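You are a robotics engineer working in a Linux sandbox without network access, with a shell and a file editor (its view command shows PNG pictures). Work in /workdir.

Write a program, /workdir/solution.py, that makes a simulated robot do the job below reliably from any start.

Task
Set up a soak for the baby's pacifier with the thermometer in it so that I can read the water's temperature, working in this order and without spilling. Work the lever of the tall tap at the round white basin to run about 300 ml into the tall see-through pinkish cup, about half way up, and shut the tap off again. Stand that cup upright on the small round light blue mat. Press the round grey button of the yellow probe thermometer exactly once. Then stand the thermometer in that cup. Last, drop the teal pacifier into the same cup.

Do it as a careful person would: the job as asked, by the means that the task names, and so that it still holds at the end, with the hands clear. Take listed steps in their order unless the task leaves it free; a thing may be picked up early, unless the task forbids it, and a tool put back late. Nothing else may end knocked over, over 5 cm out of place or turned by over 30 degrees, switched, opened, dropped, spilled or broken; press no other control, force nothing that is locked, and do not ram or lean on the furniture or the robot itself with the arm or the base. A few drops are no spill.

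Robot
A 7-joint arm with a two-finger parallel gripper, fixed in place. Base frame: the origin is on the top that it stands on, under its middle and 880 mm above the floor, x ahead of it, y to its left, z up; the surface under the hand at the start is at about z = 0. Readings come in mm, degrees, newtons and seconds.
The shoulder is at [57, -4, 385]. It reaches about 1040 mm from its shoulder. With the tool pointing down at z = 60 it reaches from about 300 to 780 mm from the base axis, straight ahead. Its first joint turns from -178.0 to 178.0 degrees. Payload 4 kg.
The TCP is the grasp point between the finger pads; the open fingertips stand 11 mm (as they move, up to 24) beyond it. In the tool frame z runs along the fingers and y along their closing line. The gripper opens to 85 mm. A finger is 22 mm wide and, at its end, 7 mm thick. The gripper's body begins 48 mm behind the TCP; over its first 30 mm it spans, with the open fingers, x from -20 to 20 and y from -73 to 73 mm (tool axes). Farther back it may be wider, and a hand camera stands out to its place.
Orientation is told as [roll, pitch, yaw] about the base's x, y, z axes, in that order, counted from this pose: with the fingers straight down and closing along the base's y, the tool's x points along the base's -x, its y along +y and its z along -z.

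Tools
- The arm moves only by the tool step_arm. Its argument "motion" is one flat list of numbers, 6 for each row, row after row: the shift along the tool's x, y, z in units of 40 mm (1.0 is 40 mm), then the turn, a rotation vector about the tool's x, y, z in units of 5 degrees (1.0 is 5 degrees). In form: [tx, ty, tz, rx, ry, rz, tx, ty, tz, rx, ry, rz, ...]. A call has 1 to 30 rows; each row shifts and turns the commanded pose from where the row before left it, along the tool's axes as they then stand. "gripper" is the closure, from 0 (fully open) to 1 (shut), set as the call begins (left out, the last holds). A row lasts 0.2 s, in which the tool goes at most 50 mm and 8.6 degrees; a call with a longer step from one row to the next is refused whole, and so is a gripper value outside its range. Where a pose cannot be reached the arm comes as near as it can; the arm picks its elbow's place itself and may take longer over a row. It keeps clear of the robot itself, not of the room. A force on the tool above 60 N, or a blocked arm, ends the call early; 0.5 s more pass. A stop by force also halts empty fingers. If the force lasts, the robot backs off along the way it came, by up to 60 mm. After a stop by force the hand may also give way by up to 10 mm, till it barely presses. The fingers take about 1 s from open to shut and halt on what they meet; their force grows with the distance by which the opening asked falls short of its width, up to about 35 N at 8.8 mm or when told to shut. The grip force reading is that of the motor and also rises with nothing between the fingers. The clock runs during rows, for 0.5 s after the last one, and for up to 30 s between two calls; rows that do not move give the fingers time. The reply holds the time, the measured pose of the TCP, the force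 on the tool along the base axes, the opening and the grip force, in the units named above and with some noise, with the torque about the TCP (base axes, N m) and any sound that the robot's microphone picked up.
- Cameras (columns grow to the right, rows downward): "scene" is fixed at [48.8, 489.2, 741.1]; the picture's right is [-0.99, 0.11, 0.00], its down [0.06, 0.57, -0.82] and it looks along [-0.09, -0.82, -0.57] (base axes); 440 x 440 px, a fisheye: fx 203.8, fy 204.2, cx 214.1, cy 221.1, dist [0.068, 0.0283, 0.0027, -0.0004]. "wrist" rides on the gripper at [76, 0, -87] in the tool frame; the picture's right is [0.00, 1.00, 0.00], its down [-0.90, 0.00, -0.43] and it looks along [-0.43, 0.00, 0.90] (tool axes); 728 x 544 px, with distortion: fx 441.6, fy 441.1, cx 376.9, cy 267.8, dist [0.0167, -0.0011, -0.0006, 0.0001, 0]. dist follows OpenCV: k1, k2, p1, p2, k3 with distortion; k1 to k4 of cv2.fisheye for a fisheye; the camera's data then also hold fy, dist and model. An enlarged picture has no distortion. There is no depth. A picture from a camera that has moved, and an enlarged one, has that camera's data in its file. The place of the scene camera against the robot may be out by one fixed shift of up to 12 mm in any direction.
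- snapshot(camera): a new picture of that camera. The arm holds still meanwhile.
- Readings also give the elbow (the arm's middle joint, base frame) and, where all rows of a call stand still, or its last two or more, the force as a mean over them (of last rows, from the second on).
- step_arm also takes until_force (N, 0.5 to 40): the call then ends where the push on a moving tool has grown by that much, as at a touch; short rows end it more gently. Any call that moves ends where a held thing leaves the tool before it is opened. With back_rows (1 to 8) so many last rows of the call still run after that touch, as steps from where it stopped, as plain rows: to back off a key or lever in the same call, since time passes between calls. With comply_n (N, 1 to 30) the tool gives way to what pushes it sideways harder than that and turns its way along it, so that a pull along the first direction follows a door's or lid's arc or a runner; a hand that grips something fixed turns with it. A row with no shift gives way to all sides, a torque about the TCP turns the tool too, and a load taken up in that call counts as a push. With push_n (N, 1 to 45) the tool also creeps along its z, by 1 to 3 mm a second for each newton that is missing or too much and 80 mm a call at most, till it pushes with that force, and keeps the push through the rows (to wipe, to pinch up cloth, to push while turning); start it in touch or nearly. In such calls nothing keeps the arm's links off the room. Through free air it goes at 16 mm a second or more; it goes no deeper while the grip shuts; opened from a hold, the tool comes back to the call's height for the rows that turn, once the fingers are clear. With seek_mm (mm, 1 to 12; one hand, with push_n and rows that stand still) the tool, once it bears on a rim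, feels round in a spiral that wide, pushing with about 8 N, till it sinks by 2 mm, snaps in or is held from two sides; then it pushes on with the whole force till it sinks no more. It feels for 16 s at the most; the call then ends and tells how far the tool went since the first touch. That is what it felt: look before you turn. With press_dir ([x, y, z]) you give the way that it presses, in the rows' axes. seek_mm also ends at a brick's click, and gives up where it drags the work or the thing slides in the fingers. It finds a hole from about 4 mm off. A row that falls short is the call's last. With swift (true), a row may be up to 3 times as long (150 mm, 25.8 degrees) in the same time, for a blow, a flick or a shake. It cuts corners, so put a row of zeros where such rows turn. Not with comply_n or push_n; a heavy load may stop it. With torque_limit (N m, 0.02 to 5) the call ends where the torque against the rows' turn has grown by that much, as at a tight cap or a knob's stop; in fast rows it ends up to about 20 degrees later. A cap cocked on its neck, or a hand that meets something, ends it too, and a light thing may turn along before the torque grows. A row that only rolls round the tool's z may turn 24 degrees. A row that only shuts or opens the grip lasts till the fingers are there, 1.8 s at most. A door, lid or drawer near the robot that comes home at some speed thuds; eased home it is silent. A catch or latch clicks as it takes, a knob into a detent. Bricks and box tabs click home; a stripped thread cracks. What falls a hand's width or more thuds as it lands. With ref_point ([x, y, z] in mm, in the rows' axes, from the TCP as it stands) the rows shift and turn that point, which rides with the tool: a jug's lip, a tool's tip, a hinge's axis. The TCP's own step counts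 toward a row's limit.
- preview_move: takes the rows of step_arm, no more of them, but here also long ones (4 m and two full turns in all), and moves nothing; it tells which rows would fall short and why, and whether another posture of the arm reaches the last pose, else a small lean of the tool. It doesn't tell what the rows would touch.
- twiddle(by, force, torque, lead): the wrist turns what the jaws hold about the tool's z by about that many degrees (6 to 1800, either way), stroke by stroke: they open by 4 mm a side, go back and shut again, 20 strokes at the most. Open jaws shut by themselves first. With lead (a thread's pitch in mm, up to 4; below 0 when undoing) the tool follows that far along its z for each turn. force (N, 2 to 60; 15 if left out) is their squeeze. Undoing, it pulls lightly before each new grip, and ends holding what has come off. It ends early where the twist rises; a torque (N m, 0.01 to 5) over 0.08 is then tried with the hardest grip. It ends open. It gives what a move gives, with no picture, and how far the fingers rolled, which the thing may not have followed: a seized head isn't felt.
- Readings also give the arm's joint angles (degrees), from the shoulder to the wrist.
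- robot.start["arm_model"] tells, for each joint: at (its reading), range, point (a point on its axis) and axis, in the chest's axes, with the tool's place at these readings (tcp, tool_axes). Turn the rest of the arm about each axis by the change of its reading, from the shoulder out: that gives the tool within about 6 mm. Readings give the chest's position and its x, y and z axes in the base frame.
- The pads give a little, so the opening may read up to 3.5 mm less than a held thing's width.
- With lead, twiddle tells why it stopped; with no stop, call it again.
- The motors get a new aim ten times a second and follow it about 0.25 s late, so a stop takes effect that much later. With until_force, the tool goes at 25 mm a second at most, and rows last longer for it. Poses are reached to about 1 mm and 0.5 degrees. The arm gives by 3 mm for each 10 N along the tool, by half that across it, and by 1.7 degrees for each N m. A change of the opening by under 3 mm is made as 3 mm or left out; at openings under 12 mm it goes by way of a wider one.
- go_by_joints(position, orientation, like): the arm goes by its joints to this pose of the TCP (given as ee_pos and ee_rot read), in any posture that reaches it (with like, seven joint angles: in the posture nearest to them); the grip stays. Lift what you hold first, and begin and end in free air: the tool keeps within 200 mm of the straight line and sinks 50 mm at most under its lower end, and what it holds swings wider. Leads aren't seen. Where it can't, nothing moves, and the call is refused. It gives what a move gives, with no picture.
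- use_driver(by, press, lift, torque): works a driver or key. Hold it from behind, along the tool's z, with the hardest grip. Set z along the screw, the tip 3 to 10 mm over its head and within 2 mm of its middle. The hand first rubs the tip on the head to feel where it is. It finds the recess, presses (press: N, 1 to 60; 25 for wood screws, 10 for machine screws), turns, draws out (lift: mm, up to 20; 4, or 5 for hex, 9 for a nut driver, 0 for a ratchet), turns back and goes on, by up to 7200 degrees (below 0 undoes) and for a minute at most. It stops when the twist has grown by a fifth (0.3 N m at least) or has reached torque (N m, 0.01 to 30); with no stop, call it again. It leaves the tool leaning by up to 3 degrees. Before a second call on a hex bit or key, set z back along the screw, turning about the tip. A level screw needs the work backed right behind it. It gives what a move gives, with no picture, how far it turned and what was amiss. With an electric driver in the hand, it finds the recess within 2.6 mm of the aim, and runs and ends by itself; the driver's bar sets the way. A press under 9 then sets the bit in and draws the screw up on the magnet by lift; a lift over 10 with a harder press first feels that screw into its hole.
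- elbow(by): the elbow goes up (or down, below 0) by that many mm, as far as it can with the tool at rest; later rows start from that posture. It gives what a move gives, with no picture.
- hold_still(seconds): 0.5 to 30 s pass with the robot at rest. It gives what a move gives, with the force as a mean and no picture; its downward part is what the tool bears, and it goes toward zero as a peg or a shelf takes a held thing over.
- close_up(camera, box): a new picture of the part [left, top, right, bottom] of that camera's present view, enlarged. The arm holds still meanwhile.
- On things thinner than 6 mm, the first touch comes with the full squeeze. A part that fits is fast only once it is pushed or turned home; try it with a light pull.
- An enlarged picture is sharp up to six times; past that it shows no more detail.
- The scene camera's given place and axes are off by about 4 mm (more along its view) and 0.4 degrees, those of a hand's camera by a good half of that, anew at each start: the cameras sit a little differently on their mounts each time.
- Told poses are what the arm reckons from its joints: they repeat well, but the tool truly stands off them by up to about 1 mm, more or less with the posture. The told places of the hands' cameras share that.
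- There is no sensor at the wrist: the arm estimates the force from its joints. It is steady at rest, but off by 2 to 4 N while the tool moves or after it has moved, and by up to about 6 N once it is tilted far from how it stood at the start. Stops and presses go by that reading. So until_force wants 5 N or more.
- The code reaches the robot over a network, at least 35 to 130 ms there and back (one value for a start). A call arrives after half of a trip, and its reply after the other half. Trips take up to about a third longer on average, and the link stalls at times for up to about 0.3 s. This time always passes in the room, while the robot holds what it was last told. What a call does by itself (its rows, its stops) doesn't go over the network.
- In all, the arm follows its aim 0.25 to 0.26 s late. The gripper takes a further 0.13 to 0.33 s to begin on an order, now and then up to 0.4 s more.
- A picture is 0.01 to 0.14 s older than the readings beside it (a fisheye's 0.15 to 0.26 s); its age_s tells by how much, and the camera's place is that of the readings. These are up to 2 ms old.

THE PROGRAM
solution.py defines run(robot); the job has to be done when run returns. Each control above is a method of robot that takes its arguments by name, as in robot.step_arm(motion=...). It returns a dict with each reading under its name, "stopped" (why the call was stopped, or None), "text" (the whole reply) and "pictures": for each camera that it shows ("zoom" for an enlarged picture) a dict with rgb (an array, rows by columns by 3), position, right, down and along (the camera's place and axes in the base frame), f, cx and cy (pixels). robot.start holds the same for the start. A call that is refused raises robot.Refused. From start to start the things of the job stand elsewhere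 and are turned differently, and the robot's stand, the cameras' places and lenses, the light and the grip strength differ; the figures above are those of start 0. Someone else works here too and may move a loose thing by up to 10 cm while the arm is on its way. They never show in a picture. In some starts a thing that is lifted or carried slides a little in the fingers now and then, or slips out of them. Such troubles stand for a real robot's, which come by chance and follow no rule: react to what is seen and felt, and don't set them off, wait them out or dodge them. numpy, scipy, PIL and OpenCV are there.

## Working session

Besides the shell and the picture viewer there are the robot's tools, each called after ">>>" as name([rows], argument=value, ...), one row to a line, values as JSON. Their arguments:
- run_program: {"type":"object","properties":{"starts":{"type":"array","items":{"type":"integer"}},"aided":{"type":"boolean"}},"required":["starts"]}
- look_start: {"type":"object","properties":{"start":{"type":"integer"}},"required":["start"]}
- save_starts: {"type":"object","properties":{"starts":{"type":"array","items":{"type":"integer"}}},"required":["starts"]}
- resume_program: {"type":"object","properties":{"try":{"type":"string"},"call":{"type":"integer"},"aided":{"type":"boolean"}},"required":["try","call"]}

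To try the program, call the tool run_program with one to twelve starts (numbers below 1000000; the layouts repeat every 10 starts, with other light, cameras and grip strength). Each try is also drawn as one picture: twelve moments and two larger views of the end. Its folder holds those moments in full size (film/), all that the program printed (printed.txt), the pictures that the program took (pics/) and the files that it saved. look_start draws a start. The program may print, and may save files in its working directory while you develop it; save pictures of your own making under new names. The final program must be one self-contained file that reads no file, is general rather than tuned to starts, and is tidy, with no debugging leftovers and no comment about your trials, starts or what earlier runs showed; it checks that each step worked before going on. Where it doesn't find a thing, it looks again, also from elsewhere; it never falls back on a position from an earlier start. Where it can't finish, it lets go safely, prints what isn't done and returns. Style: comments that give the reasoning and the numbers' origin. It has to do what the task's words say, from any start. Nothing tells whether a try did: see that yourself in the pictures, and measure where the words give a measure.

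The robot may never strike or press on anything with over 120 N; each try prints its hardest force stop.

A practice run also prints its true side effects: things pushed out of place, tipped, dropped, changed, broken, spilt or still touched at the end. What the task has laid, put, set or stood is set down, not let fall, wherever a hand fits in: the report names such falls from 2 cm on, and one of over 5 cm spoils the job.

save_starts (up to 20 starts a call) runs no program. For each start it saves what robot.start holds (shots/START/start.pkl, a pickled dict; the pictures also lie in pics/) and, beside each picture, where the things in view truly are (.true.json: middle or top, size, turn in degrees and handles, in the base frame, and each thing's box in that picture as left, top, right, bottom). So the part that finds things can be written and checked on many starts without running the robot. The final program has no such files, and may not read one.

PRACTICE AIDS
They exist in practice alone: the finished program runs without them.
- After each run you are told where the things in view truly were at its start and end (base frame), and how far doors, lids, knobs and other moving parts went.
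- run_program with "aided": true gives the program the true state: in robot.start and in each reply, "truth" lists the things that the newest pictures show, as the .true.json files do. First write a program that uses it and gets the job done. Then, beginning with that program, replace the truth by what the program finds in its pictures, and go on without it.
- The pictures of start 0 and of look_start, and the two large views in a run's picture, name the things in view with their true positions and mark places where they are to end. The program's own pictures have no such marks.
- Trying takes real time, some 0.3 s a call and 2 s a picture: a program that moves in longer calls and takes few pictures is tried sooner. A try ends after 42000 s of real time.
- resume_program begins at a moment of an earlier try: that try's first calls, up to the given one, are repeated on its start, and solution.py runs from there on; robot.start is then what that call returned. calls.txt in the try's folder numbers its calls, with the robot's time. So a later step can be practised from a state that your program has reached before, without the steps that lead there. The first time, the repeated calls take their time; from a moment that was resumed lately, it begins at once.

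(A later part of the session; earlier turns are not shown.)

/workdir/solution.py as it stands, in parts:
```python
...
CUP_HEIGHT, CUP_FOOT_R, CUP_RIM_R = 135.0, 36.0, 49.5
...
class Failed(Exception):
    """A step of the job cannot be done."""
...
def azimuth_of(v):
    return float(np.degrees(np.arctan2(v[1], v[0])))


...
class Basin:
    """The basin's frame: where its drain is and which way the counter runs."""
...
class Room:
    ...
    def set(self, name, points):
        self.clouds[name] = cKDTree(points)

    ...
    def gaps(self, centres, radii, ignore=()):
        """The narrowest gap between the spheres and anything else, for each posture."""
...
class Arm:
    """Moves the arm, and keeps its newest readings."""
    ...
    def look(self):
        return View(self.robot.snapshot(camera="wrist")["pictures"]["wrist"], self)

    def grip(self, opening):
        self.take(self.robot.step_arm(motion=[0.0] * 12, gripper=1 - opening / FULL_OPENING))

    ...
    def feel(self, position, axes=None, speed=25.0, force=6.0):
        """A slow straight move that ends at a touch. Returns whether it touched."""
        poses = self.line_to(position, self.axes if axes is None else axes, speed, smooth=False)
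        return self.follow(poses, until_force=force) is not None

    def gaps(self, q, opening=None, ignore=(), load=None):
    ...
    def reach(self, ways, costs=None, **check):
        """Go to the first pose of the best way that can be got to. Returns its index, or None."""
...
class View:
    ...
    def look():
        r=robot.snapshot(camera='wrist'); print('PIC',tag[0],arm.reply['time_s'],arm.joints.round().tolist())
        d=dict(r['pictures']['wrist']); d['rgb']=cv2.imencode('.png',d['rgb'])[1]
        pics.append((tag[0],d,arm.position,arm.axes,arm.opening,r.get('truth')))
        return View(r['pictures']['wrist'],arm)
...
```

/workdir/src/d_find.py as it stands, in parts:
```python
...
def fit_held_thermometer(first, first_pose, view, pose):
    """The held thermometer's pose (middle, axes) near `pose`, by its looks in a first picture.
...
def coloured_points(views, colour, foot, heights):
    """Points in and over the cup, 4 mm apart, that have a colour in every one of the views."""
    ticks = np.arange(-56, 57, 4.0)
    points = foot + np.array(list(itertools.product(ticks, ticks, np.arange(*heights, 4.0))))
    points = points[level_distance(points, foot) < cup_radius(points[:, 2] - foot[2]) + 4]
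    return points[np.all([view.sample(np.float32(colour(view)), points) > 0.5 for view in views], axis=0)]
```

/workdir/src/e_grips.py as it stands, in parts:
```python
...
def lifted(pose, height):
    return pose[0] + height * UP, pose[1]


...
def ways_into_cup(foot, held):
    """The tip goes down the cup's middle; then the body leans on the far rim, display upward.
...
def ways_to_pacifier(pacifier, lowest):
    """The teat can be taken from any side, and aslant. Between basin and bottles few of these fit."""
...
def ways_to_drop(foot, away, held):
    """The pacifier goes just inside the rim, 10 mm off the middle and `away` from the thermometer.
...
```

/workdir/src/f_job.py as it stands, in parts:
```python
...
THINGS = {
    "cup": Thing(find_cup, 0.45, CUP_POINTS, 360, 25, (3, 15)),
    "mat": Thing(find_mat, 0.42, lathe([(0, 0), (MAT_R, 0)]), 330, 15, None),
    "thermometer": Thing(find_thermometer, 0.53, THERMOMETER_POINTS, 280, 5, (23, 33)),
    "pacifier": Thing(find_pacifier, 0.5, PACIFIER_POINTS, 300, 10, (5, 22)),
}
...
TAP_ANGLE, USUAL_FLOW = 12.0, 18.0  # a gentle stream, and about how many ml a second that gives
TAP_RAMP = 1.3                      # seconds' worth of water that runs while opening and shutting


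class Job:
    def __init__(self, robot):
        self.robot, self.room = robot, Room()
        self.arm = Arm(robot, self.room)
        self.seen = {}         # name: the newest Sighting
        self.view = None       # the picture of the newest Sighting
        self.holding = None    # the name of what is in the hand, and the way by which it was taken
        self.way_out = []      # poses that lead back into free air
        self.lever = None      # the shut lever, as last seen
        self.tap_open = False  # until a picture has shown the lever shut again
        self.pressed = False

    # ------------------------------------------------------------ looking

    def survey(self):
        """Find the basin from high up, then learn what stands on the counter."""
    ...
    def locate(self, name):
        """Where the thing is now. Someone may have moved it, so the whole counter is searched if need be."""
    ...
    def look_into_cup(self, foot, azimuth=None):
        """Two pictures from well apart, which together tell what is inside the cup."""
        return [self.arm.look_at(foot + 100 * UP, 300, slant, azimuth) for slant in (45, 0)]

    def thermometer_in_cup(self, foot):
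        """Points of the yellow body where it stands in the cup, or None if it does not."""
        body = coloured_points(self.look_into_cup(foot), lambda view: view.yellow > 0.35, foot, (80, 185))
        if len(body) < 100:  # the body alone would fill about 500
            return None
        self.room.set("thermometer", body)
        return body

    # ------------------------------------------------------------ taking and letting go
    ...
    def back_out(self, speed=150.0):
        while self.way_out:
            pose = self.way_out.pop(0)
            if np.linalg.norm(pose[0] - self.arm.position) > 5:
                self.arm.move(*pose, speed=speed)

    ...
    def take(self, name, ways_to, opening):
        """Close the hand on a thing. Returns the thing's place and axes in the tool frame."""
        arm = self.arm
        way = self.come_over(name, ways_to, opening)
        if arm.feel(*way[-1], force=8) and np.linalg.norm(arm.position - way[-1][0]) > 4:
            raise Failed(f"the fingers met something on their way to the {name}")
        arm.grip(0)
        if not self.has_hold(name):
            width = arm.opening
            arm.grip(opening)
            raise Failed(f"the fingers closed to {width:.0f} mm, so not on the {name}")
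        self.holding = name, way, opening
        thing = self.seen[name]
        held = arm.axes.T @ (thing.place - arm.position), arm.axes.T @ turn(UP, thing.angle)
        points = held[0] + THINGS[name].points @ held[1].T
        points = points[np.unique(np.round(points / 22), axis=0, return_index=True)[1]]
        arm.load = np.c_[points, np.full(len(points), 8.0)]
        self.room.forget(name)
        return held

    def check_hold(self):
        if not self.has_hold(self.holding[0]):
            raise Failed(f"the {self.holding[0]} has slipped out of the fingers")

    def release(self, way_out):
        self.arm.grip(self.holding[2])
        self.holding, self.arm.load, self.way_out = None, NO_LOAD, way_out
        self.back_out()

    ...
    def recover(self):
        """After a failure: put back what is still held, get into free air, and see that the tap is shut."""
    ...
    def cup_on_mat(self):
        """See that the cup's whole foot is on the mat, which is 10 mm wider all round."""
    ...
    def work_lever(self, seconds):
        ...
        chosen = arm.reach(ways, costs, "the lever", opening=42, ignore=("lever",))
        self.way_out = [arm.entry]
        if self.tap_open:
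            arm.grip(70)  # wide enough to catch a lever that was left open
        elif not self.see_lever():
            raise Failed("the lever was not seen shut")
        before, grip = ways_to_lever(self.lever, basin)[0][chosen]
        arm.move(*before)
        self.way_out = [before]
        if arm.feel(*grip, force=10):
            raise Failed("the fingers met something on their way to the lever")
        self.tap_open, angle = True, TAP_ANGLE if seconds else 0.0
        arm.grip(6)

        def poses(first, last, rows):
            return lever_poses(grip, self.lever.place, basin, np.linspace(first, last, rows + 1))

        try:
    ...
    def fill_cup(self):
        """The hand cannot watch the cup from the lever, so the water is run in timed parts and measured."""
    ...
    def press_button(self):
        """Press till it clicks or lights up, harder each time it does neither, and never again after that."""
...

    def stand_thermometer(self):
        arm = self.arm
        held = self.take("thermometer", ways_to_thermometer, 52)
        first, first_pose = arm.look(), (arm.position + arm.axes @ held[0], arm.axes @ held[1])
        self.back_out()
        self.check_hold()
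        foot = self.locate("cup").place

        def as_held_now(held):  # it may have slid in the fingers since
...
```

```bash
cd /workdir; cat src/e_grips.py; cat src/c_view.py
```

```text
# ---------------------------------------------------------------- how things are held
# A way is a list of tool poses joined by straight moves. Each planner offers many ways, and a cost
# for each; the arm picks the cheapest that is in reach and clear.

CUP_POINTS = lathe([(0, 0), (CUP_FOOT_R, 0), (CUP_RIM_R, CUP_HEIGHT)])
THERMOMETER_POINTS = np.vstack([polyline([(BODY_ENDS[0], y, 9), (BODY_ENDS[1], y, 9)], 7) for y in (-14, 0, 14)]
                               + [polyline([np.zeros(3), TIP], 7)])
PACIFIER_POINTS = lathe([(32, -20), (20, -12), (BULB_R, BULB_R)])  # from the bulb; the ring is at any side
CUP_TILT = 38.0        # the basin is near the end of the arm's reach, so the hand has to point outward
CARRY_HEIGHT = 160.0   # of the cup's foot: over the basin's rim even if the cup slides in the fingers
BASIN_DOOR = np.array([-100.0, 30.0, CARRY_HEIGHT])  # from here the cup goes in under the spout


def lifted(pose, height):
    return pose[0] + height * UP, pose[1]


def backed(pose, distance):
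    return pose[0] - distance * pose[1][:, 2], pose[1]


def fingertips_at(point, axes, opening):
    return point - finger_reach(opening) * axes[:, 2], axes


def pinch(point, axes, width, lowest):
    """Pose with the pads on either side of a point and their lowest corner at the height `lowest`."""
    tips_z = lowest + 11 * abs(axes[2, 0]) + (width / 2 + 7) * abs(axes[2, 1])  # a fingertip is 22 by 7
    return fingertips_at(point + axes[:, 2] * (tips_z - point[2]) / axes[2, 2], axes, width)


def cup_grip(foot, azimuth):
    """The cup is wider than the hand opens, so its left wall is pinched at the rim, along its slope."""
    slope = np.degrees(np.arctan((CUP_RIM_R - CUP_FOOT_R) / CUP_HEIGHT))
    return (foot + (CUP_RIM_R - 5) * heading(azimuth + 90) + (CUP_HEIGHT - 8) * UP,
            tool_axes(azimuth, CUP_TILT, -slope))


def about_radial(place, sides=(0, 12, -12, 25, -25, 45, -45, 70, -70, 100, -100)):
    """Azimuths round the one from the robot to a place, each with its cost."""
    return [(azimuth_of(place) + side, abs(side) / 8) for side in sides]


def ways_to_cup(cup):
    grips = [(cup_grip(cup.place, azimuth), cost) for azimuth, cost in about_radial(cup.place)]
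    return [[lifted(grip, 75), grip] for grip, _ in grips], [cost for _, cost in grips]


def ways_to_button(thermometer):
    """Shut fingertips on the button; where the hand has to tilt, their lower edge."""
    button = thermometer.place + turn(UP, thermometer.angle) @ BUTTON
    options = list(itertools.product((0, 45, -45, 90, -90, 180), (0, 10, -10, 20, -20, 30)))
    ways = []
    for side, tilt in options:
        axes = tool_axes(thermometer.angle + 180 + side, tilt)
        touch = fingertips_at(button + 9 * np.sign(tilt) * axes[:, 0], axes, 0)
        ways.append([lifted(touch, 45), touch])
    return ways, [abs(side) / 15 + abs(tilt) for side, tilt in options]


def ways_to_thermometer(thermometer):
    """Fingers across the body near its end, and the camera beyond that end, where it will be on top.

    The more the hand points toward the tip now, the more it can point down at the cup later.
    """
    grip = thermometer.place + GRIP_AT * heading(thermometer.angle)
    tilts = (15, 22, 8, 0, -8, -15, -22)
    grips = [pinch(grip, tool_axes(thermometer.angle + 180, -tilt), 2 * BODY_HALF_WIDTH, 3) for tilt in tilts]
    return [[lifted(g, 50), g] for g in grips], [(tilt - 15) ** 2 / 20 for tilt in tilts]


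def ways_into_cup(foot, held):
    """The tip goes down the cup's middle; then the body leans on the far rim, display upward.

    `held` is the thermometer's (middle, axes) in the tool frame. It meets the rim at a lean of 14.
    """
    ways, costs = [], []
    for (azimuth, cost), lean in itertools.product(about_radial(foot), (13, 6)):
        hanging = np.column_stack([-UP, heading(azimuth - 90), -heading(azimuth)])
        way = []
        for height, angle in ((CUP_HEIGHT + 35, 6), (30, 6), (CUP_FLOOR + 5, lean)):
            axes = turn(heading(azimuth + 90), angle) @ hanging @ held[1].T
            way.append((foot + height * UP - axes @ (held[0] + held[1] @ TIP), axes))
        ways.append(way + [backed(lifted(way[-1], 45), 55)])
        costs.append(cost + 2 * (13 - lean))
    return ways, costs


def ways_to_pacifier(pacifier, lowest):
    """The teat can be taken from any side, and aslant. Between basin and bottles few of these fit."""
    outward = azimuth_of(pacifier.place)
    ways, costs = [], []
    for side, tilt, lean in itertools.product(range(-180, 180, 10), range(-20, 46, 5), (0, 10, -10, 20, -20)):
        grip = pinch(pacifier.place, tool_axes(outward + side, tilt, lean), 12, lowest)
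        ways.append([backed(grip, 42), grip])
        costs.append(abs(side) / 24 + abs(tilt) / 4 + lean ** 2 / 50)
    return ways, costs


def ways_to_drop(foot, away, held):
    """The pacifier goes just inside the rim, 10 mm off the middle and `away` from the thermometer.

    `held` is its (bulb, axes) in the tool frame, x along the shield. With x toward the thermometer,
    the ring points to where the cup is free.
    """
    bulb = foot + 10 * heading(away) + (CUP_HEIGHT + 12) * UP
    ways, costs = [], []
    for side, tilt in itertools.product(range(0, 360, 20), (0, 15, -15, 30, -30)):
        axes = turn(UP, away + side) @ held[1].T @ turn([0, 1, 0], tilt)
        drop = (bulb - axes @ held[0], axes)
        ways.append([lifted(drop, 100), drop])
        costs.append(10 * heading(side)[1] ** 2 + abs(tilt) / 3)
    return ways, costs


def lever_poses(grip, pivot, basin, angles):
    """Poses of a hand that holds the lever, as that opens by these angles."""
    turns = [turn(-basin.axes[:, 0], angle) for angle in angles]
    return [(pivot + rot @ (grip[0] - pivot), rot @ grip[1]) for rot in turns]


def ways_to_lever(lever, basin):
    """The pin is taken from the side, 68 mm up and in the middle of the pads, which close along its path."""
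    pin = lever.place + basin.axes @ turn([1, 0, 0], -lever.angle) @ LEVER_PIN * 68 / LEVER_PIN[2]
    options = list(itertools.product((-25, -15, -35, -5), (62, 54, 70)))
    grips = [backed((pin, tool_axes(basin.azimuth + side, tilt)), 12) for side, tilt in options]
    return ([[backed(g, 90), g] for g in grips],
            [abs(side + 25) / 3 + abs(tilt - 62) / 3 for side, tilt in options])

# ---------------------------------------------------------------- pictures

class View:
    """A wrist picture without distortion, in colours that do not depend on the light.

    Its images are NaN where the fingers hide the view.
    """

    def __init__(self, picture, arm):
        self.eye = picture["position"] + arm.axes @ arm.camera_shift
        self.axes = np.column_stack([picture["right"], picture["down"], picture["along"]])
        self.lens = np.array([[picture["f"], 0, picture["cx"]],
                              [0, picture.get("fy", picture["f"]), picture["cy"]], [0, 0, 1]])
        self.size = picture["rgb"].shape[1::-1]
        maps = cv2.initUndistortRectifyMap(self.lens, np.array(picture.get("dist", np.zeros(5))),
                                           None, self.lens, self.size, cv2.CV_32FC1)
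        rgb = cv2.remap(cv2.GaussianBlur(np.float32(picture["rgb"]), (0, 0), 0.6), *maps,
                        cv2.INTER_LINEAR, borderValue=(np.nan,) * 3)
        self.unmasked = np.log(rgb.mean(axis=2) + 12)
        rgb[self.hand_mask(arm)] = np.nan
        # Logarithms turn shade into an offset. The brighter, colourless part of any picture here
        # is white tile or basin, which gives the colour of the light.
        log = np.log(rgb + 12)
        seen = log[::3, ::3].reshape(-1, 3)
        seen = seen[(seen.max(axis=1) < np.log(262)) & (np.ptp(seen, axis=1) < 0.3)]
        bright = seen[seen.mean(axis=1) >= np.median(seen.mean(axis=1))]
        red, green, blue = np.moveaxis(log - np.median(bright, axis=0), -1, 0)
        self.light = (red + green + blue) / 3
        self.red = red - green    # above 0 toward red, below 0 toward teal
        self.blue = blue - green  # above 0 toward blue, below 0 toward yellow
        self.metal = -self.light / 4 - 10 * blur(self.blue, 1.0)  # nickel is 0.04 yellower than tile
        self.yellow = -self.blue - np.maximum(self.red, 0)  # leaves out wood and the brown floor

    def hand_mask(self, arm):
        """Where the fingers are: their outline in the tool frame, 2 mm too wide for mounting play."""
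        mask = np.zeros(self.size[::-1], np.uint8)
        tip, half = finger_reach(arm.opening), arm.opening / 2
        for side in (-1, 1):
            pad = itertools.product((-12, 12), (half - 2, half + 9), (tip, tip - 42))
            link = [(x, half + y, tip - back) for x in (-12, 9)
                    for y, back in ((9, 14), (15, 32), (-2, 42), (18, 50))]
            knuckle = [(x, y, z) for x in (-20, 19) for y, z in
                       ((half - 1, tip - 44), (half + 16, tip - 46), (14, -58), (70, -62))]
            for part in (list(pad), link, knuckle):
                corners = arm.position + (np.array(part) * [1, side, 1]) @ arm.axes.T
                cv2.fillConvexPoly(mask, cv2.convexHull(np.int32(self.project(corners))), 1)
        return mask > 0

    def project(self, points):
        local = (points - self.eye) @ self.axes @ self.lens.T
        return np.clip(local[..., :2] / np.maximum(local[..., 2:], 1.0), -5000, 5000)

    def rays(self, pixels):
        """Directions through pixels, scaled to 1 along the view."""
        pixels = np.concatenate([pixels, np.ones_like(pixels)[..., :1]], axis=-1)
        return pixels @ (self.axes @ np.linalg.inv(self.lens)).T

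    def on_plane(self, pixels, z):
        rays = self.rays(pixels)
        return self.eye + rays * (z - self.eye[2]) / np.minimum(rays[..., 2:], -1e-3)

    def sample(self, image, points):
        """Values of one of this view's images where it shows these points; NaN where it does not."""
        pixels = self.project(points).reshape(-1, 2)
        padded = np.zeros((-(-len(pixels) // 1024) * 1024, 2), np.float32)  # remap wants short rows
        padded[:len(pixels)] = pixels
        values = cv2.remap(image, padded.reshape(-1, 1024, 2), None, cv2.INTER_LINEAR,
                           borderValue=np.nan)
        return values.ravel()[:len(pixels)].reshape(points.shape[:-1])


def blur(image, sigma):
    """A Gaussian mean that leaves NaNs out."""
    known = np.isfinite(image)
    weight = cv2.GaussianBlur(np.float32(known), (0, 0), sigma)
    return cv2.GaussianBlur(np.where(known, image, 0), (0, 0), sigma) / np.maximum(weight, 1e-3)


def edge_points(views):
    """Points in space on the edges that five pictures show: one, and two pairs on either side of it.

    Level planes are swept from the floor up; an edge lies on the plane on which the pictures agree.
    Of each pair the better match counts, as an edge may be hidden from one side.
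    """
    first = views[0]
    details = [np.float32(v.light - blur(v.light, 3)) for v in views]  # without the moving shadows
    detail = np.nan_to_num(details[0])
    slope = np.hypot(*np.gradient(cv2.GaussianBlur(first.light, (0, 0), 1.0)))
    rows, columns = np.nonzero(slope[::2, ::2] > 0.012)
    rows, columns = 2 * rows, 2 * columns
    # Even steps in 1/distance are even steps in the picture: about half a pixel each.
    heights = first.eye[2] - 1 / np.linspace(1 / 1500, 1 / max(first.eye[2] - 270, 170), 160)
    costs = np.empty((len(heights), len(rows)), np.float32)
    to_rays = first.axes @ np.linalg.inv(first.lens)
    for k, z in enumerate(heights):
        mismatch = []
        for view, other in zip(views[1:], details[1:]):
            plane = np.eye(3) + np.outer(first.eye - view.eye, UP) / (z - first.eye[2])
            warped = cv2.warpPerspective(other, view.lens @ view.axes.T @ plane @ to_rays, first.size,
                                         flags=cv2.INTER_LINEAR | cv2.WARP_INVERSE_MAP, borderValue=np.nan)
            hidden = np.isnan(warped)
            warped[hidden] = -detail[hidden]
            unlike = cv2.blur((warped - detail) ** 2, (7, 7))[rows, columns]
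            mismatch.append(unlike / (cv2.blur(warped ** 2 + detail ** 2, (7, 7))[rows, columns] + 1e-5))
        costs[k] = np.minimum(*mismatch[:2]) + np.minimum(*mismatch[2:])
    best, lowest = costs.argmin(axis=0), costs.min(axis=0)
    rival = np.where(np.abs(np.arange(len(heights))[:, None] - best) > 6, costs, 4).min(axis=0)
    sure = (lowest < 0.3) & (rival > 1.5 * lowest + 0.12)
    points = first.on_plane(np.c_[columns, rows][sure], heights[best[sure], None])
    # A false match stands alone, a true one among its neighbours along the edge.
    company = cKDTree(points).query_ball_point(points, 9.0, return_length=True)
    return points[(points[:, 2] > 12) & (company >= 8)]
```

```bash
cd /workdir; cat src/d_find.py
```

```text
# ---------------------------------------------------------------- finding things
# Each finder gives a score of up to 1: the share of the thing's outline that the picture bears out.

Sighting = namedtuple("Sighting", "place score angle", defaults=[0.0])
ROUND = heading(np.arange(0, 360, 7.5))


def contrast(view, image, points, outward, width, full):
    """Mean over an outline of how much `image` is higher inside it; `full` is a clear step."""
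    inside, outside = (view.sample(image, points + side * width * outward) for side in (-1, 1))
    return np.nan_to_num(np.tanh((inside - outside) / full)).mean(axis=-1)


def climb(score, start, spans):
    """Best parameters near `start`: a grid round the best so far, finer in each round.

    The first span is a length. Outlines are probed half that wide, and 1.5 mm at the last.
    """
    best, spans = np.array(start, float), np.array(spans, float)
    grid = np.array(list(itertools.product((0, -0.5, 0.5, -1, 1), repeat=len(best))))
    while True:
        trials = best + grid * spans
        scores = score(trials, max(spans[0] / 2, 1.5))
        best = trials[np.argmax(scores)]
        if spans[0] < 0.6:
            return best, scores.max()
        spans *= 0.6


def search(view, score, step, near=None):
    """Best place (x, y) on the counter for a round thing, anywhere in reach or `near` a point."""
    middle, half = (np.zeros(2), 1100) if near is None else (near[:2], 140)
    ticks = np.arange(-half, half, step)
    places = middle + np.stack(np.meshgrid(ticks, ticks), -1).reshape(-1, 2)
    pixels = view.project(raised(places, 0)[:, 0])
    places = places[np.all((pixels > 0) & (pixels < view.size), axis=1)
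                    & (level_distance(places, middle) < half)]
    if not len(places):
        return middle, 0.0
    scores = np.concatenate([score(part, step) for part in np.array_split(places, len(places) // 4000 + 1)])
    fits = []
    for _ in range(3):
        fits.append(climb(score, places[np.argmax(scores)], [step, step]))
        scores[level_distance(places, fits[-1][0]) < 40] = -1
    return max(fits, key=lambda fit: fit[1])


def raised(places, z):
    """Rows of (x, y, ...) as points at a height, shaped to have an outline added."""
    return np.c_[places[:, :2], np.full(len(places), z)][:, None]


def camera_shift(views, arm):
    """How far the camera sits from its told place (tool frame), by where the open fingers show.

    The last view is from the arm's present pose. The brightest of all leaves only the fingers dark.
    """
    dark = -np.fmax.reduce([view.unmasked for view in views])
    half, tip = arm.opening / 2, finger_reach(arm.opening)
    edges = [((8.3, half + 1.5, tip), (8.3, half + 6, tip), (0.8, 0, 0.6)),  # from, to, outward
             ((6, half, tip), (-7, half, tip), (0, -1, 0)),
             ((-11.3, half, tip - 5), (-11.3, half, tip - 30), (0, -1, 0))]
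    points = np.vstack([np.linspace(a, b, 10) for a, b, _ in edges])
    outward = np.repeat([edge[2] for edge in edges], 10, axis=0)
    points, outward = (np.vstack([v, v * [1, -1, 1]]) for v in (points, outward))

    def score(shifts, width):
        seen = arm.position + (points - shifts[:, None]) @ arm.axes.T
        return contrast(views[-1], dark, seen, outward @ arm.axes.T, width / 3, 1.0)

    return climb(score, np.zeros(3), [6, 6, 6])


def find_drain(view):
    """The drain: a dark disc on a plain white floor, with the basin's rim round it."""
    light = blur(view.light, 1.5)

    def score(places, width):
        middle = raised(places, DRAIN_HEIGHT)
        dark = contrast(view, -light, middle + DRAIN_R * ROUND[::2], ROUND[::2], max(width, 3), 0.25)
        floor = view.sample(light, middle + np.vstack([r * ROUND[::2] for r in (32, 48)]))
        plain = np.nan_to_num(np.exp(-floor.std(axis=1) / 0.15))
        return dark * plain

    place, strength = search(view, score, 7)
    rim = [view.sample(light, at_height(place, BASIN_HEIGHT) + (BASIN_R + d) * ROUND) for d in (-8, 0, 8)]
    marked = np.mean(np.ptp(rim, axis=0) > 0.05)
    return Sighting(at_height(place, 0), strength * min(1.0, 2 * marked))


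def tube_score(view, middle, along, radius, width):
    """Outline of tubes of brushed nickel, which is darker and yellower than wall and basin."""
    side = np.cross(along, middle - view.eye)
    side /= np.linalg.norm(side, axis=-1, keepdims=True)
    return np.mean([contrast(view, view.metal, middle + radius * s, s, width, 0.3) for s in (side, -side)], axis=0)


def tap_score(view, frames, width):
    """How well the tap above the basin's rim fits, for rows of the basin's (x, y, azimuth)."""
    rods = TAP_TUBES[1:] + [(LEVER_PIVOT + np.outer([0.3, 0.95], LEVER_PIN), LEVER_R)]
    lines = [polyline(corners, 10.0) for corners, _ in rods]
    radii = np.vstack([np.full((len(line), 1), rod[1]) for line, rod in zip(lines, rods)])
    along = np.vstack([np.gradient(line, axis=0) for line in lines])
    axes = Rotation.from_euler("z", frames[:, 2:], degrees=True).as_matrix().transpose(0, 2, 1)
    return tube_score(view, raised(frames, 0) + np.vstack(lines) @ axes, along @ axes, radii, width)


def fit_basin(views, start, spans):
    """The basin's frame, from the drain and the tap."""
    def score(frames, width):
        drain = raised(frames, DRAIN_HEIGHT) + DRAIN_R * ROUND
        return np.mean([0.7 * tap_score(v, frames, width)
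                        + 0.3 * contrast(v, -v.light, drain, ROUND, width, 0.3) for v in views], axis=0)

    frame, strength = climb(score, start, spans)
    return Basin(*frame), strength


def find_basin(view, drain):
    """Try the tap on all sides of the drain, then fit the whole."""
    frames = np.c_[np.tile(drain[:2], (360, 1)), np.arange(-180, 180)]
    return fit_basin([view], frames[np.argmax(tap_score(view, frames, 6))], [8, 8, 2])


def find_lever(view, basin):
    """Pivot and angle of a lever that is about shut. The riser beside it shows what is upright."""
    riser, riser_r = basin.to_base(polyline(TAP_TUBES[1][0], 10.0)[:12]), TAP_TUBES[1][1]

    def score(rows, width):  # rows hold a shift away from the wall, and the angle
        shift = rows[:, None, :1] * basin.axes[:, 1]
        pins = Rotation.from_euler("x", -rows[:, 1:], degrees=True).apply(LEVER_PIN)[:, None] @ basin.axes.T
        pin = basin.to_base(LEVER_PIVOT) + shift + np.linspace(0.4, 0.95, 12)[:, None] * pins
        return (tube_score(view, riser + shift, UP, riser_r, width) + tube_score(view, pin, pins, LEVER_R, width)) / 2

    rows = np.array(list(itertools.product(np.arange(-10, 11, 2.0), np.arange(-2, 7, 2.0))))
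    (shift, angle), strength = climb(score, rows[np.argmax(score(rows, 3))], [3, 3])
    return Sighting(basin.to_base(LEVER_PIVOT + [0, shift, 0]), strength, angle)


def cup_outline(view, feet, axes=np.eye(3)):
    """The cup's silhouette: its foot where the wall faces the camera, elsewhere its rim."""
    outward, up = ROUND @ np.swapaxes(axes, -1, -2), axes[..., None, :, 2]
    foot = feet + CUP_FOOT_R * outward
    normal = outward - up * (CUP_RIM_R - CUP_FOOT_R) / CUP_HEIGHT
    facing = np.sum(normal * (view.eye - foot), axis=-1, keepdims=True) > 0
    return np.where(facing, foot, feet + CUP_RIM_R * outward + CUP_HEIGHT * up), outward


def pinkness(view):
    """The cup tints all behind it by about 0.08. Teal and yellow must not pass for its surround."""
    return np.maximum(blur(view.red + view.blue, 1.5), -0.04) + 0 * view.light


def find_cup(view, near=None):
    """Middle of the upright cup's foot, on the counter or as high as `near`."""
    pink, foot_z = pinkness(view), 0.0 if near is None else near[2]

    def score(places, width):
        return contrast(view, pink, *cup_outline(view, raised(places, foot_z)), max(width, 2.5), 0.04)

    place, strength = search(view, score, 8, near)
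    return Sighting(at_height(place, foot_z), strength)


def find_mat(view, near=None):
    """Middle of the mat's top: a disc of a light blue-green, paler than the teal things."""
    pale_teal = np.exp(-((view.red + 0.33) / 0.22) ** 2)

    def score(places, width):
        middle = raised(places, MAT_HEIGHT)
        filled = np.nan_to_num(view.sample(pale_teal, middle + 20 * ROUND[::4])).mean(axis=1)
        return filled * contrast(view, pale_teal, middle + MAT_R * ROUND, ROUND, width, 0.3)

    place, strength = search(view, score, 8, near)
    return Sighting(at_height(place, MAT_HEIGHT), strength)


def blobs(view, mask, z, smallest, largest):
    """The mask's patches of a given area (mm2), each as its pixels' points on the level z."""
    labels, _ = ndimage.label(mask)
    for number, box in enumerate(ndimage.find_objects(labels), 1):
        rows, columns = np.nonzero(labels[box] == number)
        points = view.on_plane(np.c_[columns + box[1].start, rows + box[0].start], z)
        depth = (points - view.eye) @ view.axes[:, 2]
        area = np.sum((depth / view.lens[0, 0]) ** 2 * depth / (view.eye[2] - z))
        if smallest < area < largest:
            yield points


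def thermometer_score(view, origins, axes, width):
    """How well the thermometer fits, for rows of its middle and its axes (along, across, up)."""
    def place(points):
        return origins[:, None] + np.asarray(points, float) @ axes.transpose(0, 2, 1)

    # The body's outline, but for where the display lies across it.
    side = [((u, v * BODY_HALF_WIDTH, 0), (0, v, 0)) for u in (-80, -72, -64, -56, -48, -17, -10) for v in (-1, 1)]
    side += [((u, v, 0), (d, 0, 0)) for u, d in zip(BODY_ENDS, (-1, 1)) for v in (-9, -5, 5, 9)]
    points, outward = place([s[0] for s in side]), place([s[1] for s in side]) - origins[:, None]
    facing = np.sum(outward * (view.eye - points), axis=-1, keepdims=True) > 0
    points = points + np.where(facing, -5, 5) * axes[:, None, :, 2]
    body = contrast(view, view.yellow, points, outward, width, 0.3)
    outward = ROUND[::4] @ axes.transpose(0, 2, 1)
    button = contrast(view, -view.yellow, place([BUTTON - 2 * UP]) + BUTTON_R * outward, outward, min(width, 3), 0.3)
    rod = place([(u, 0, 0) for u in range(5, 80, 8)])
    probe = np.minimum(*(contrast(view, -view.light, rod + 3 * across, across, 3, 0.2)
                         for across in (axes[:, None, :, 1], -axes[:, None, :, 1])))
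    return 0.7 * body + 0.2 * button + 0.1 * probe


def find_thermometer(view, near=None):
    """The lying thermometer's middle, and the azimuth toward its tip."""
    def score(rows, width):  # rows hold the middle of the yellow body, which the pictures fix best
        axes = Rotation.from_euler("z", rows[:, 2:], degrees=True).as_matrix()
        return thermometer_score(view, raised(rows, 7)[:, 0] - np.mean(BODY_ENDS) * axes[..., 0], axes, width)

    fits = [(np.zeros(3), 0.0)]
    for points in blobs(view, view.yellow > 0.35, 12, 400, 3500):
        # The patch is the longer part of the body, up to the display, or the whole body.
        middle = points.mean(axis=0)
        rows = np.array([[*(middle + shift * heading(a))[:2], a] for a in range(0, 360, 10) for shift in (0, 9, 18)])
        fits.append(climb(score, rows[np.argmax(score(rows, 5))], [8, 8, 8]))
    row, strength = max(fits, key=lambda fit: fit[1])
    return Sighting(at_height(row, 7) - np.mean(BODY_ENDS) * heading(row[2]), strength, row[2])


def thermometer_face(view, middles, axes, width=0.0):
    """What a picture shows on and round the thermometer's upper face: 1 for yellow, else 0."""
    face = np.array(list(itertools.product(np.arange(-95, 5, 1.5), np.arange(-19.5, 20, 1.5), [6.0])))
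    yellow = blur(np.clip(view.yellow / 0.6, 0, 1), 1 + 2 * width) + 0 * view.light
    return view.sample(yellow, middles[:, None] + face @ axes.transpose(0, 2, 1))


def fit_held_thermometer(first, first_pose, view, pose):
    """The held thermometer's pose (middle, axes) near `pose`, by its looks in a first picture.

    Between the pads it can only slide in their plane and turn about the closing line.
    """
    middle, axes = pose

    def poses(rows):  # shifts along it and out of its display, and a turn about the grip
        turned = axes @ Rotation.from_euler("y", rows[:, 2:], degrees=True).as_matrix()
        return middle + rows[:, :2] @ axes[:, ::2].T + GRIP_AT * (axes - turned)[..., 0], turned

    def score(rows, width):
        looks = thermometer_face(first, first_pose[0][None], first_pose[1][None], width - 1.5)
        unlike = np.ma.masked_invalid(thermometer_face(view, *poses(rows), width - 1.5) - looks) ** 2
        return 1 - unlike.mean(axis=1).filled(1) / np.nanvar(looks)

    row, strength = max((climb(score, [0, 0, angle], [10, 8, 10]) for angle in (0, -20, 20)),
                        key=lambda fit: fit[1])
    middles, turned = poses(row[None])
    return (middles[0], turned[0]), strength


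def find_pacifier(view, near=None):
    """The teat's bulb, a round cream patch next to strong teal, and the long way of the teal shield."""
    teal = blur(view.red, 1.0) + 0 * view.light < -0.45
    cream = (blur(view.blue, 1.0) < -0.16) & (view.red > -0.1)
    fits = [Sighting(np.zeros(3), 0.0)]
    for bulb in blobs(view, cream, BULB_HEIGHT, 70, 450):
        middle = bulb.mean(axis=0)
        for shield in blobs(view, teal, 9, 150, 1400):
            touching = cKDTree(view.project(shield)).query(view.project(bulb))[0].min() < 4
            if touching and np.ptp(shield, axis=0).max() < 55:
                rim = contrast(view, -view.blue, middle + BULB_R * ROUND, ROUND, 4, 0.15)
                long_way = np.linalg.eigh(np.cov(shield[:, :2].T))[1][:, 1]
                fits.append(Sighting(middle, rim, azimuth_of(long_way)))
    return max(fits, key=lambda fit: fit.score)


def water_level(view, foot):
    """Height of the water above the cup's foot: its surface is a disc darker and bluer than the cup."""
    wet = -blur(view.red, 1.0) * 3 - view.light

    def score(levels, width):
        radii = cup_radius(levels[:, :1, None]) - CUP_WALL
        return contrast(view, wet, foot + levels[:, :1, None] * UP + radii * ROUND, ROUND, width, 0.3)

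    levels = np.arange(CUP_FLOOR, CUP_HEIGHT)[:, None]
    level, strength = climb(score, levels[np.argmax(score(levels, 2.5))], [3])
    return level[0], strength


def display_is_lit(view, thermometer):
    """The digits glow cyan on a black field; they cover about a quarter of it."""
    field = DISPLAY + np.array(list(itertools.product(np.arange(-7, 7, 0.5), np.arange(-15, 15, 0.5), [0])))
    points = thermometer.place + field @ turn(UP, thermometer.angle).T
    return np.mean((view.sample(view.red, points) < -0.15) & (view.sample(view.light, points) > -0.9)) > 0.04


def coloured_points(views, colour, foot, heights):
    """Points in and over the cup, 4 mm apart, that have a colour in every one of the views."""
    ticks = np.arange(-56, 57, 4.0)
    points = foot + np.array(list(itertools.product(ticks, ticks, np.arange(*heights, 4.0))))
    points = points[level_distance(points, foot) < cup_radius(points[:, 2] - foot[2]) + 4]
    return points[np.all([view.sample(np.float32(colour(view)), points) > 0.5 for view in views], axis=0)]
```

```bash
cd /workdir; python - <<'EOF'
import re
p='src/f_job.py'
s=open(p).read()
s=s.replace("""        self.pressed = False

    # ------------------------------------------------------------ looking""","""        self.pressed = False
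        self.misses = 0        # grips in a row that closed on nothing

    # ------------------------------------------------------------ looking""")
s=s.replace("""            width = arm.opening
            arm.grip(opening)
            raise Failed(f"the fingers closed to {width:.0f} mm, so not on the {name}")
        self.holding = name, way, opening
""","""            width, self.misses = arm.opening, self.misses + 1
            arm.grip(opening)
            raise Failed(f"the fingers closed to {width:.0f} mm, so not on the {name}")
        self.holding, self.misses = (name, way, opening), 0
""")
s=s.replace("""        self.way_out = [before]
        if arm.feel(*grip, force=10):""","""        self.way_out = [before, arm.entry]
        if arm.feel(*grip, force=10):""")
old=s[s.index("    def stand_thermometer(self):"):]
new='''    def lower_thermometer(self):
        """Take the thermometer, lower it into the cup tip first, and let it lean on the rim."""
        arm = self.arm
        held = self.take("thermometer", ways_to_thermometer, 52)
        first, first_pose = arm.look(), (arm.position + arm.axes @ held[0], arm.axes @ held[1])
        self.back_out()
        self.check_hold()
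        foot = self.locate("cup").place

        def as_held_now(held):  # it may have slid in the fingers since
            self.check_hold()
            (middle, axes), score = fit_held_thermometer(
                first, first_pose, arm.look(), (arm.position + arm.axes @ held[0], arm.axes @ held[1]))
            if score < 0.5:
                raise Failed("the thermometer sits askew in the fingers")
            return arm.axes.T @ (middle - arm.position), arm.axes.T @ axes

        held = as_held_now(held)
        chosen = arm.reach(*ways_into_cup(foot, held), "the cup", opening=52, load=NO_LOAD)
        for leg in range(3):
            held = as_held_now(held)
            way = ways_into_cup(foot, held)[0][chosen]
            self.way_out = way[:leg][::-1] + [arm.entry]
            touched = arm.feel(*way[leg], force=7)
            if touched and np.linalg.norm(arm.position - way[2][0]) > 12:
                raise Failed("the thermometer met something on its way into the cup")
        self.check_hold()
        self.room.set("thermometer", arm.position + (held[0] + THERMOMETER_POINTS @ held[1].T) @ arm.axes.T)
        self.release([way[3], lifted(way[3], 40)])

    def stand_thermometer(self, again):
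        if not (again and self.thermometer_in_cup() is not None):
            self.lower_thermometer()
            if self.thermometer_in_cup() is None:
                raise Failed("the thermometer is not seen standing in the cup")

    def lower_pacifier(self):
        """Take the pacifier by its teat and let it go just inside the rim, beside the thermometer."""
        arm = self.arm
        # The fingertips stay above the shield, unless a miss suggests that it lies on its side.
        lowest = 3.0 if self.misses % 2 else 13.0
        held = self.take("pacifier", lambda pacifier: ways_to_pacifier(pacifier, lowest), 32)
        self.way_out.insert(0, lifted((arm.position, arm.axes), 8))
        self.back_out()
        self.check_hold()
        foot = self.locate("cup").place
        body = self.thermometer_in_cup()
        if body is None:
            raise Failed("the thermometer is no longer seen in the cup")
        ways, costs = ways_to_drop(foot, azimuth_of(foot - body.mean(axis=0)), held)
        above, drop = ways[arm.reach(ways, costs, "the cup", opening=32, load=NO_LOAD)]
        self.way_out = [above, arm.entry]
        arm.feel(*drop, force=7)
        self.check_hold()
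        self.release(self.way_out)

    def drop_pacifier(self, again):
        if not (again and self.pacifier_in_cup()):
            self.lower_pacifier()
            if not self.pacifier_in_cup():
                raise Failed("the pacifier is not seen in the cup")


def run(robot):
    job = Job(robot)
    steps = [("look over the counter", lambda again: job.survey()),
             ("run 300 ml into the cup", lambda again: job.fill_cup()),
             ("stand the cup on the mat", lambda again: job.cup_on_mat()),
             ("press the thermometer's button", lambda again: job.press_button()),
             ("stand the thermometer in the cup", job.stand_thermometer),
             ("drop the pacifier into the cup", job.drop_pacifier)]
    troubles = 0
    while steps and troubles <= ATTEMPTS:
        try:
            if troubles:
                job.recover()
            if troubles == ATTEMPTS:
                break
            steps[0][1](troubles > 0)
            steps, troubles = steps[1:], 0
        except (Failed, robot.Refused) as trouble:
            print(f"Trying to {steps[0][0]}: {trouble}.")
            troubles += 1
    print("Not done: " + "; ".join(what for what, _ in steps) + "." if steps else "All done.")
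'''
s=s.replace(old,new)
s=s.replace('''    def thermometer_in_cup(self, foot):
        """Points of the yellow body where it stands in the cup, or None if it does not."""
        body = coloured_points(self.look_into_cup(foot), lambda view: view.yellow > 0.35, foot, (80, 185))
        if len(body) < 100:  # the body alone would fill about 500
            return None
        self.room.set("thermometer", body)
        return body
''','''    def thermometer_in_cup(self):
        """Points of the yellow body where it stands in the cup, or None if it does not."""
        foot = self.seen["cup"].place
        body = coloured_points(self.look_into_cup(foot), lambda view: view.yellow > 0.35, foot, (80, 185))
        if len(body) < 100:  # the body alone would fill about 500
            return None
        self.room.set("thermometer", body)
        return body

    def pacifier_in_cup(self):
        foot = self.seen["cup"].place
        teal = coloured_points(self.look_into_cup(foot), lambda view: view.red < -0.4, foot, (10, CUP_HEIGHT))
        return len(teal) > 10
''')
s=s.replace("""TAP_RAMP = 1.3                      # seconds' worth of water that runs while opening and shutting
""","""TAP_RAMP = 1.3                      # seconds' worth of water that runs while opening and shutting
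ATTEMPTS = 4                        # at each step of the job
""")
open(p,'w').write(s)
EOF
cat > dev/dbg.py <<'EOF'


# ================= DEBUG (dev only) =================
import time as _time, traceback as _tb
_LOG = open("log.txt", "w")
_T0 = _time.time()
_STATE = {"t": 0.0, "truth": {}, "n": 0}
np.set_printoptions(precision=1, suppress=True, linewidth=200)
def _log(*a):
    print(f"[{_STATE['n']:3d} {_STATE['t']:6.1f}]", *a, file=_LOG, flush=True)

class _Proxy:
    def __init__(self, robot):
        self._r = robot; self.start = robot.start; self.Refused = robot.Refused
    def __getattr__(self, name):
        fn = getattr(self._r, name)
        def call(**kw):
            try:
                r = fn(**kw)
            except self._r.Refused as e:
                _log("  REFUSED", name, str(e)[:200]); raise
            _STATE["n"] += 1
            if "time_s" in r: _STATE["t"] = r["time_s"]
            if name != "snapshot":
                extra = [l for l in r["text"].splitlines() if l.startswith("heard")]
                opts = {k: v for k, v in kw.items() if k not in ("motion", "position", "orientation", "like")}
                _log("  ", name[:4], len(kw.get("motion", [])) // 6 or "", opts or "", "p", np.array(r["ee_pos"]), "w", r["width"], "F", np.array(r["ft_force"]),
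                     ("q " + str(np.round(r["joint angles"]).astype(int))) if name == "go_by_joints" else "", r["stopped"] or "", *extra)
            else:
                _log("   snap")
                if r.get("truth"): _STATE["truth"] = r["truth"]
            return r
        return call

def _fmt(v):
    if isinstance(v, Sighting): return f"S({np.array(v.place)}, {v.score:.2f}, {v.angle:.1f})"
    if isinstance(v, Basin): return f"Basin({v.origin[:2]}, {v.azimuth:.1f})"
    if isinstance(v, np.ndarray): return str(v) if v.size <= 9 and v.ndim == 1 else f"arr{v.shape}"
    if isinstance(v, (tuple, list)): return "(" + ", ".join(_fmt(x) for x in v[:4]) + (", ..." if len(v) > 4 else "") + ")"
    if isinstance(v, (float, np.floating)): return f"{v:.2f}"
    if isinstance(v, (str, int, bool, np.integer, np.bool_)) or v is None: return str(v)
    return type(v).__name__

def _wrap(fn, name, enter=False, skip=0):
    def inner(*a, **k):
        if enter: _log(">", name, _fmt(a[skip:]))
        t = _time.process_time()
        try:
            r = fn(*a, **k)
        except Failed as e:
            _log("<", name, "FAILED", e); raise
        if r is not None or not enter: _log("<", name, _fmt(r), f"cpu {_time.process_time()-t:.1f}" if _time.process_time()-t > 2 else "")
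        return r
    return inner

for _n in ("find_drain", "find_basin", "fit_basin", "find_lever", "camera_shift", "water_level", "display_is_lit", "fit_held_thermometer", "coloured_points"):
    globals()[_n] = _wrap(globals()[_n], _n)
for _n in list(THINGS):
    THINGS[_n] = THINGS[_n]._replace(find=_wrap(THINGS[_n].find, "find_" + _n))
for _n, _f in list(vars(Job).items()):
    if callable(_f) and _n not in ("__init__", "note", "spot", "in_basin", "has_hold", "check_hold", "back_out", "look_into_cup", "look_closely"):
        setattr(Job, _n, _wrap(_f, _n, True, 1))
_reach = Arm.reach
def _reach2(self, ways, costs, purpose, gap=3.0, **check):
    t = _time.process_time()
    try:
        n = _reach(self, ways, costs, purpose, gap, **check)
    except Failed as e:
        _log("< reach FAILED", e); raise
    _log("< reach", purpose, "way", n, "of", len(ways), "cost", round(float(costs[n]), 1), "gap", np.round(self.gaps(self.joints[None], **check)), f"cpu {_time.process_time()-t:.1f}")
    return n
Arm.reach = _reach2
_run = run
def run(robot):
    try:
        _run(_Proxy(robot))
    except Exception:
        _log(_tb.format_exc()); raise
    finally:
        _log("real", round(_time.time() - _T0))
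EOF
cat > mk.sh <<'EOF'
#!/bin/bash
cd /workdir
cat src/[a-x]_*.py > solution.py
if [ "$1" != "final" ]; then cat dev/dbg.py >> solution.py; fi
python -m py_compile solution.py && wc -l solution.py
EOF
chmod +x mk.sh; ./mk.sh; python -m pyflakes solution.py 2>&1 | head
```

```text
1627 solution.py
python3.13: No module named pyflakes
```

>>> run_program(starts=[0])

```text
start 0: the program ran to its end; ended at 152 s after 80 calls; force stops 0; side effects: none; picture: runs/015_start0/film.png
truly, at the start (base frame, mm): measuring cup middle [739.0, 50.0, 68.0], turned -91.0 degrees; drip mat middle [627.0, -34.0, 2.0], turned -73.0 degrees; probe thermometer start button middle [333.0, -18.0, 16.0], slid to -0.0 (shut 0.0, open 2.0); probe thermometer middle [274.0, -62.0, 7.0], turned -143.0 degrees; pacifier middle [681.0, -234.0, 17.0], turned 180.0 degrees
truly, at the end (base frame, mm): measuring cup middle [903.0, -304.0, 80.0], turned -110.0 degrees; drip mat middle [627.0, -34.0, 2.0], turned -73.0 degrees; probe thermometer middle [274.0, -62.0, 7.0], turned -143.0 degrees; pacifier middle [681.0, -234.0, 17.0], turned 180.0 degrees; counter tap middle [866.0, -480.0, 152.0], turned to 0.0 degrees (shut 0.0, open 45.0); automatic soap dispenser middle [615.0, -369.0, 85.0], turned 180.0 degrees; battery charger middle [545.0, -515.0, 21.0], turned 180.0 degrees; ultrasonic cleaner lid middle [400.0, -414.0, 106.0], turned to -0.0 degrees (shut 0.0, open 105.0); gold bangle middle [520.0, -225.0, 9.0], turned 180.0 degrees; ultrasonic cleaner middle [400.0, -400.0, 50.0], turned 180.0 degrees; toothpaste tube middle [457.0, -514.0, 558.0], turned -171.0 degrees; jewelry dish middle [480.0, -225.0, 7.0], turned 180.0 degrees
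truly, parts that move: probe thermometer start button slides from 0 (shut) to 2 (open) mm: -0 at the start, -0 to -0 on the way, -0 at the end; battery cover turns from 0 (shut) to 120 (open) degrees: -0 at the start, -0 to -0 on the way, -0 at the end; counter tap turns from 0 (shut) to 45 (open) degrees: 0 at the start, 0 to 0 on the way, 0 at the end; ultrasonic cleaner lid turns from 0 (shut) to 105 (open) degrees: -0 at the start, -0 to -0 on the way, -0 at the end; ultrasonic cleaner start button slides from 0 (shut) to 3 (open) mm: -0 at the start, -0 to -0 on the way, -0 at the end; electric toothbrush start button slides from 0 (shut) to 2 (open) mm: -0 at the start, -0 to -0 on the way, -0 at the end
Trying to run 300 ml into the cup: the lever was not seen shut.
Trying to run 300 ml into the cup: the lever was not seen shut.
Trying to run 300 ml into the cup: the lever was not seen shut.
Trying to run 300 ml into the cup: the lever was not seen shut.
Not done: run 300 ml into the cup; stand the cup on the mat; press the thermometer's button; stand the thermometer in the cup; drop the pacifier into the cup.
```

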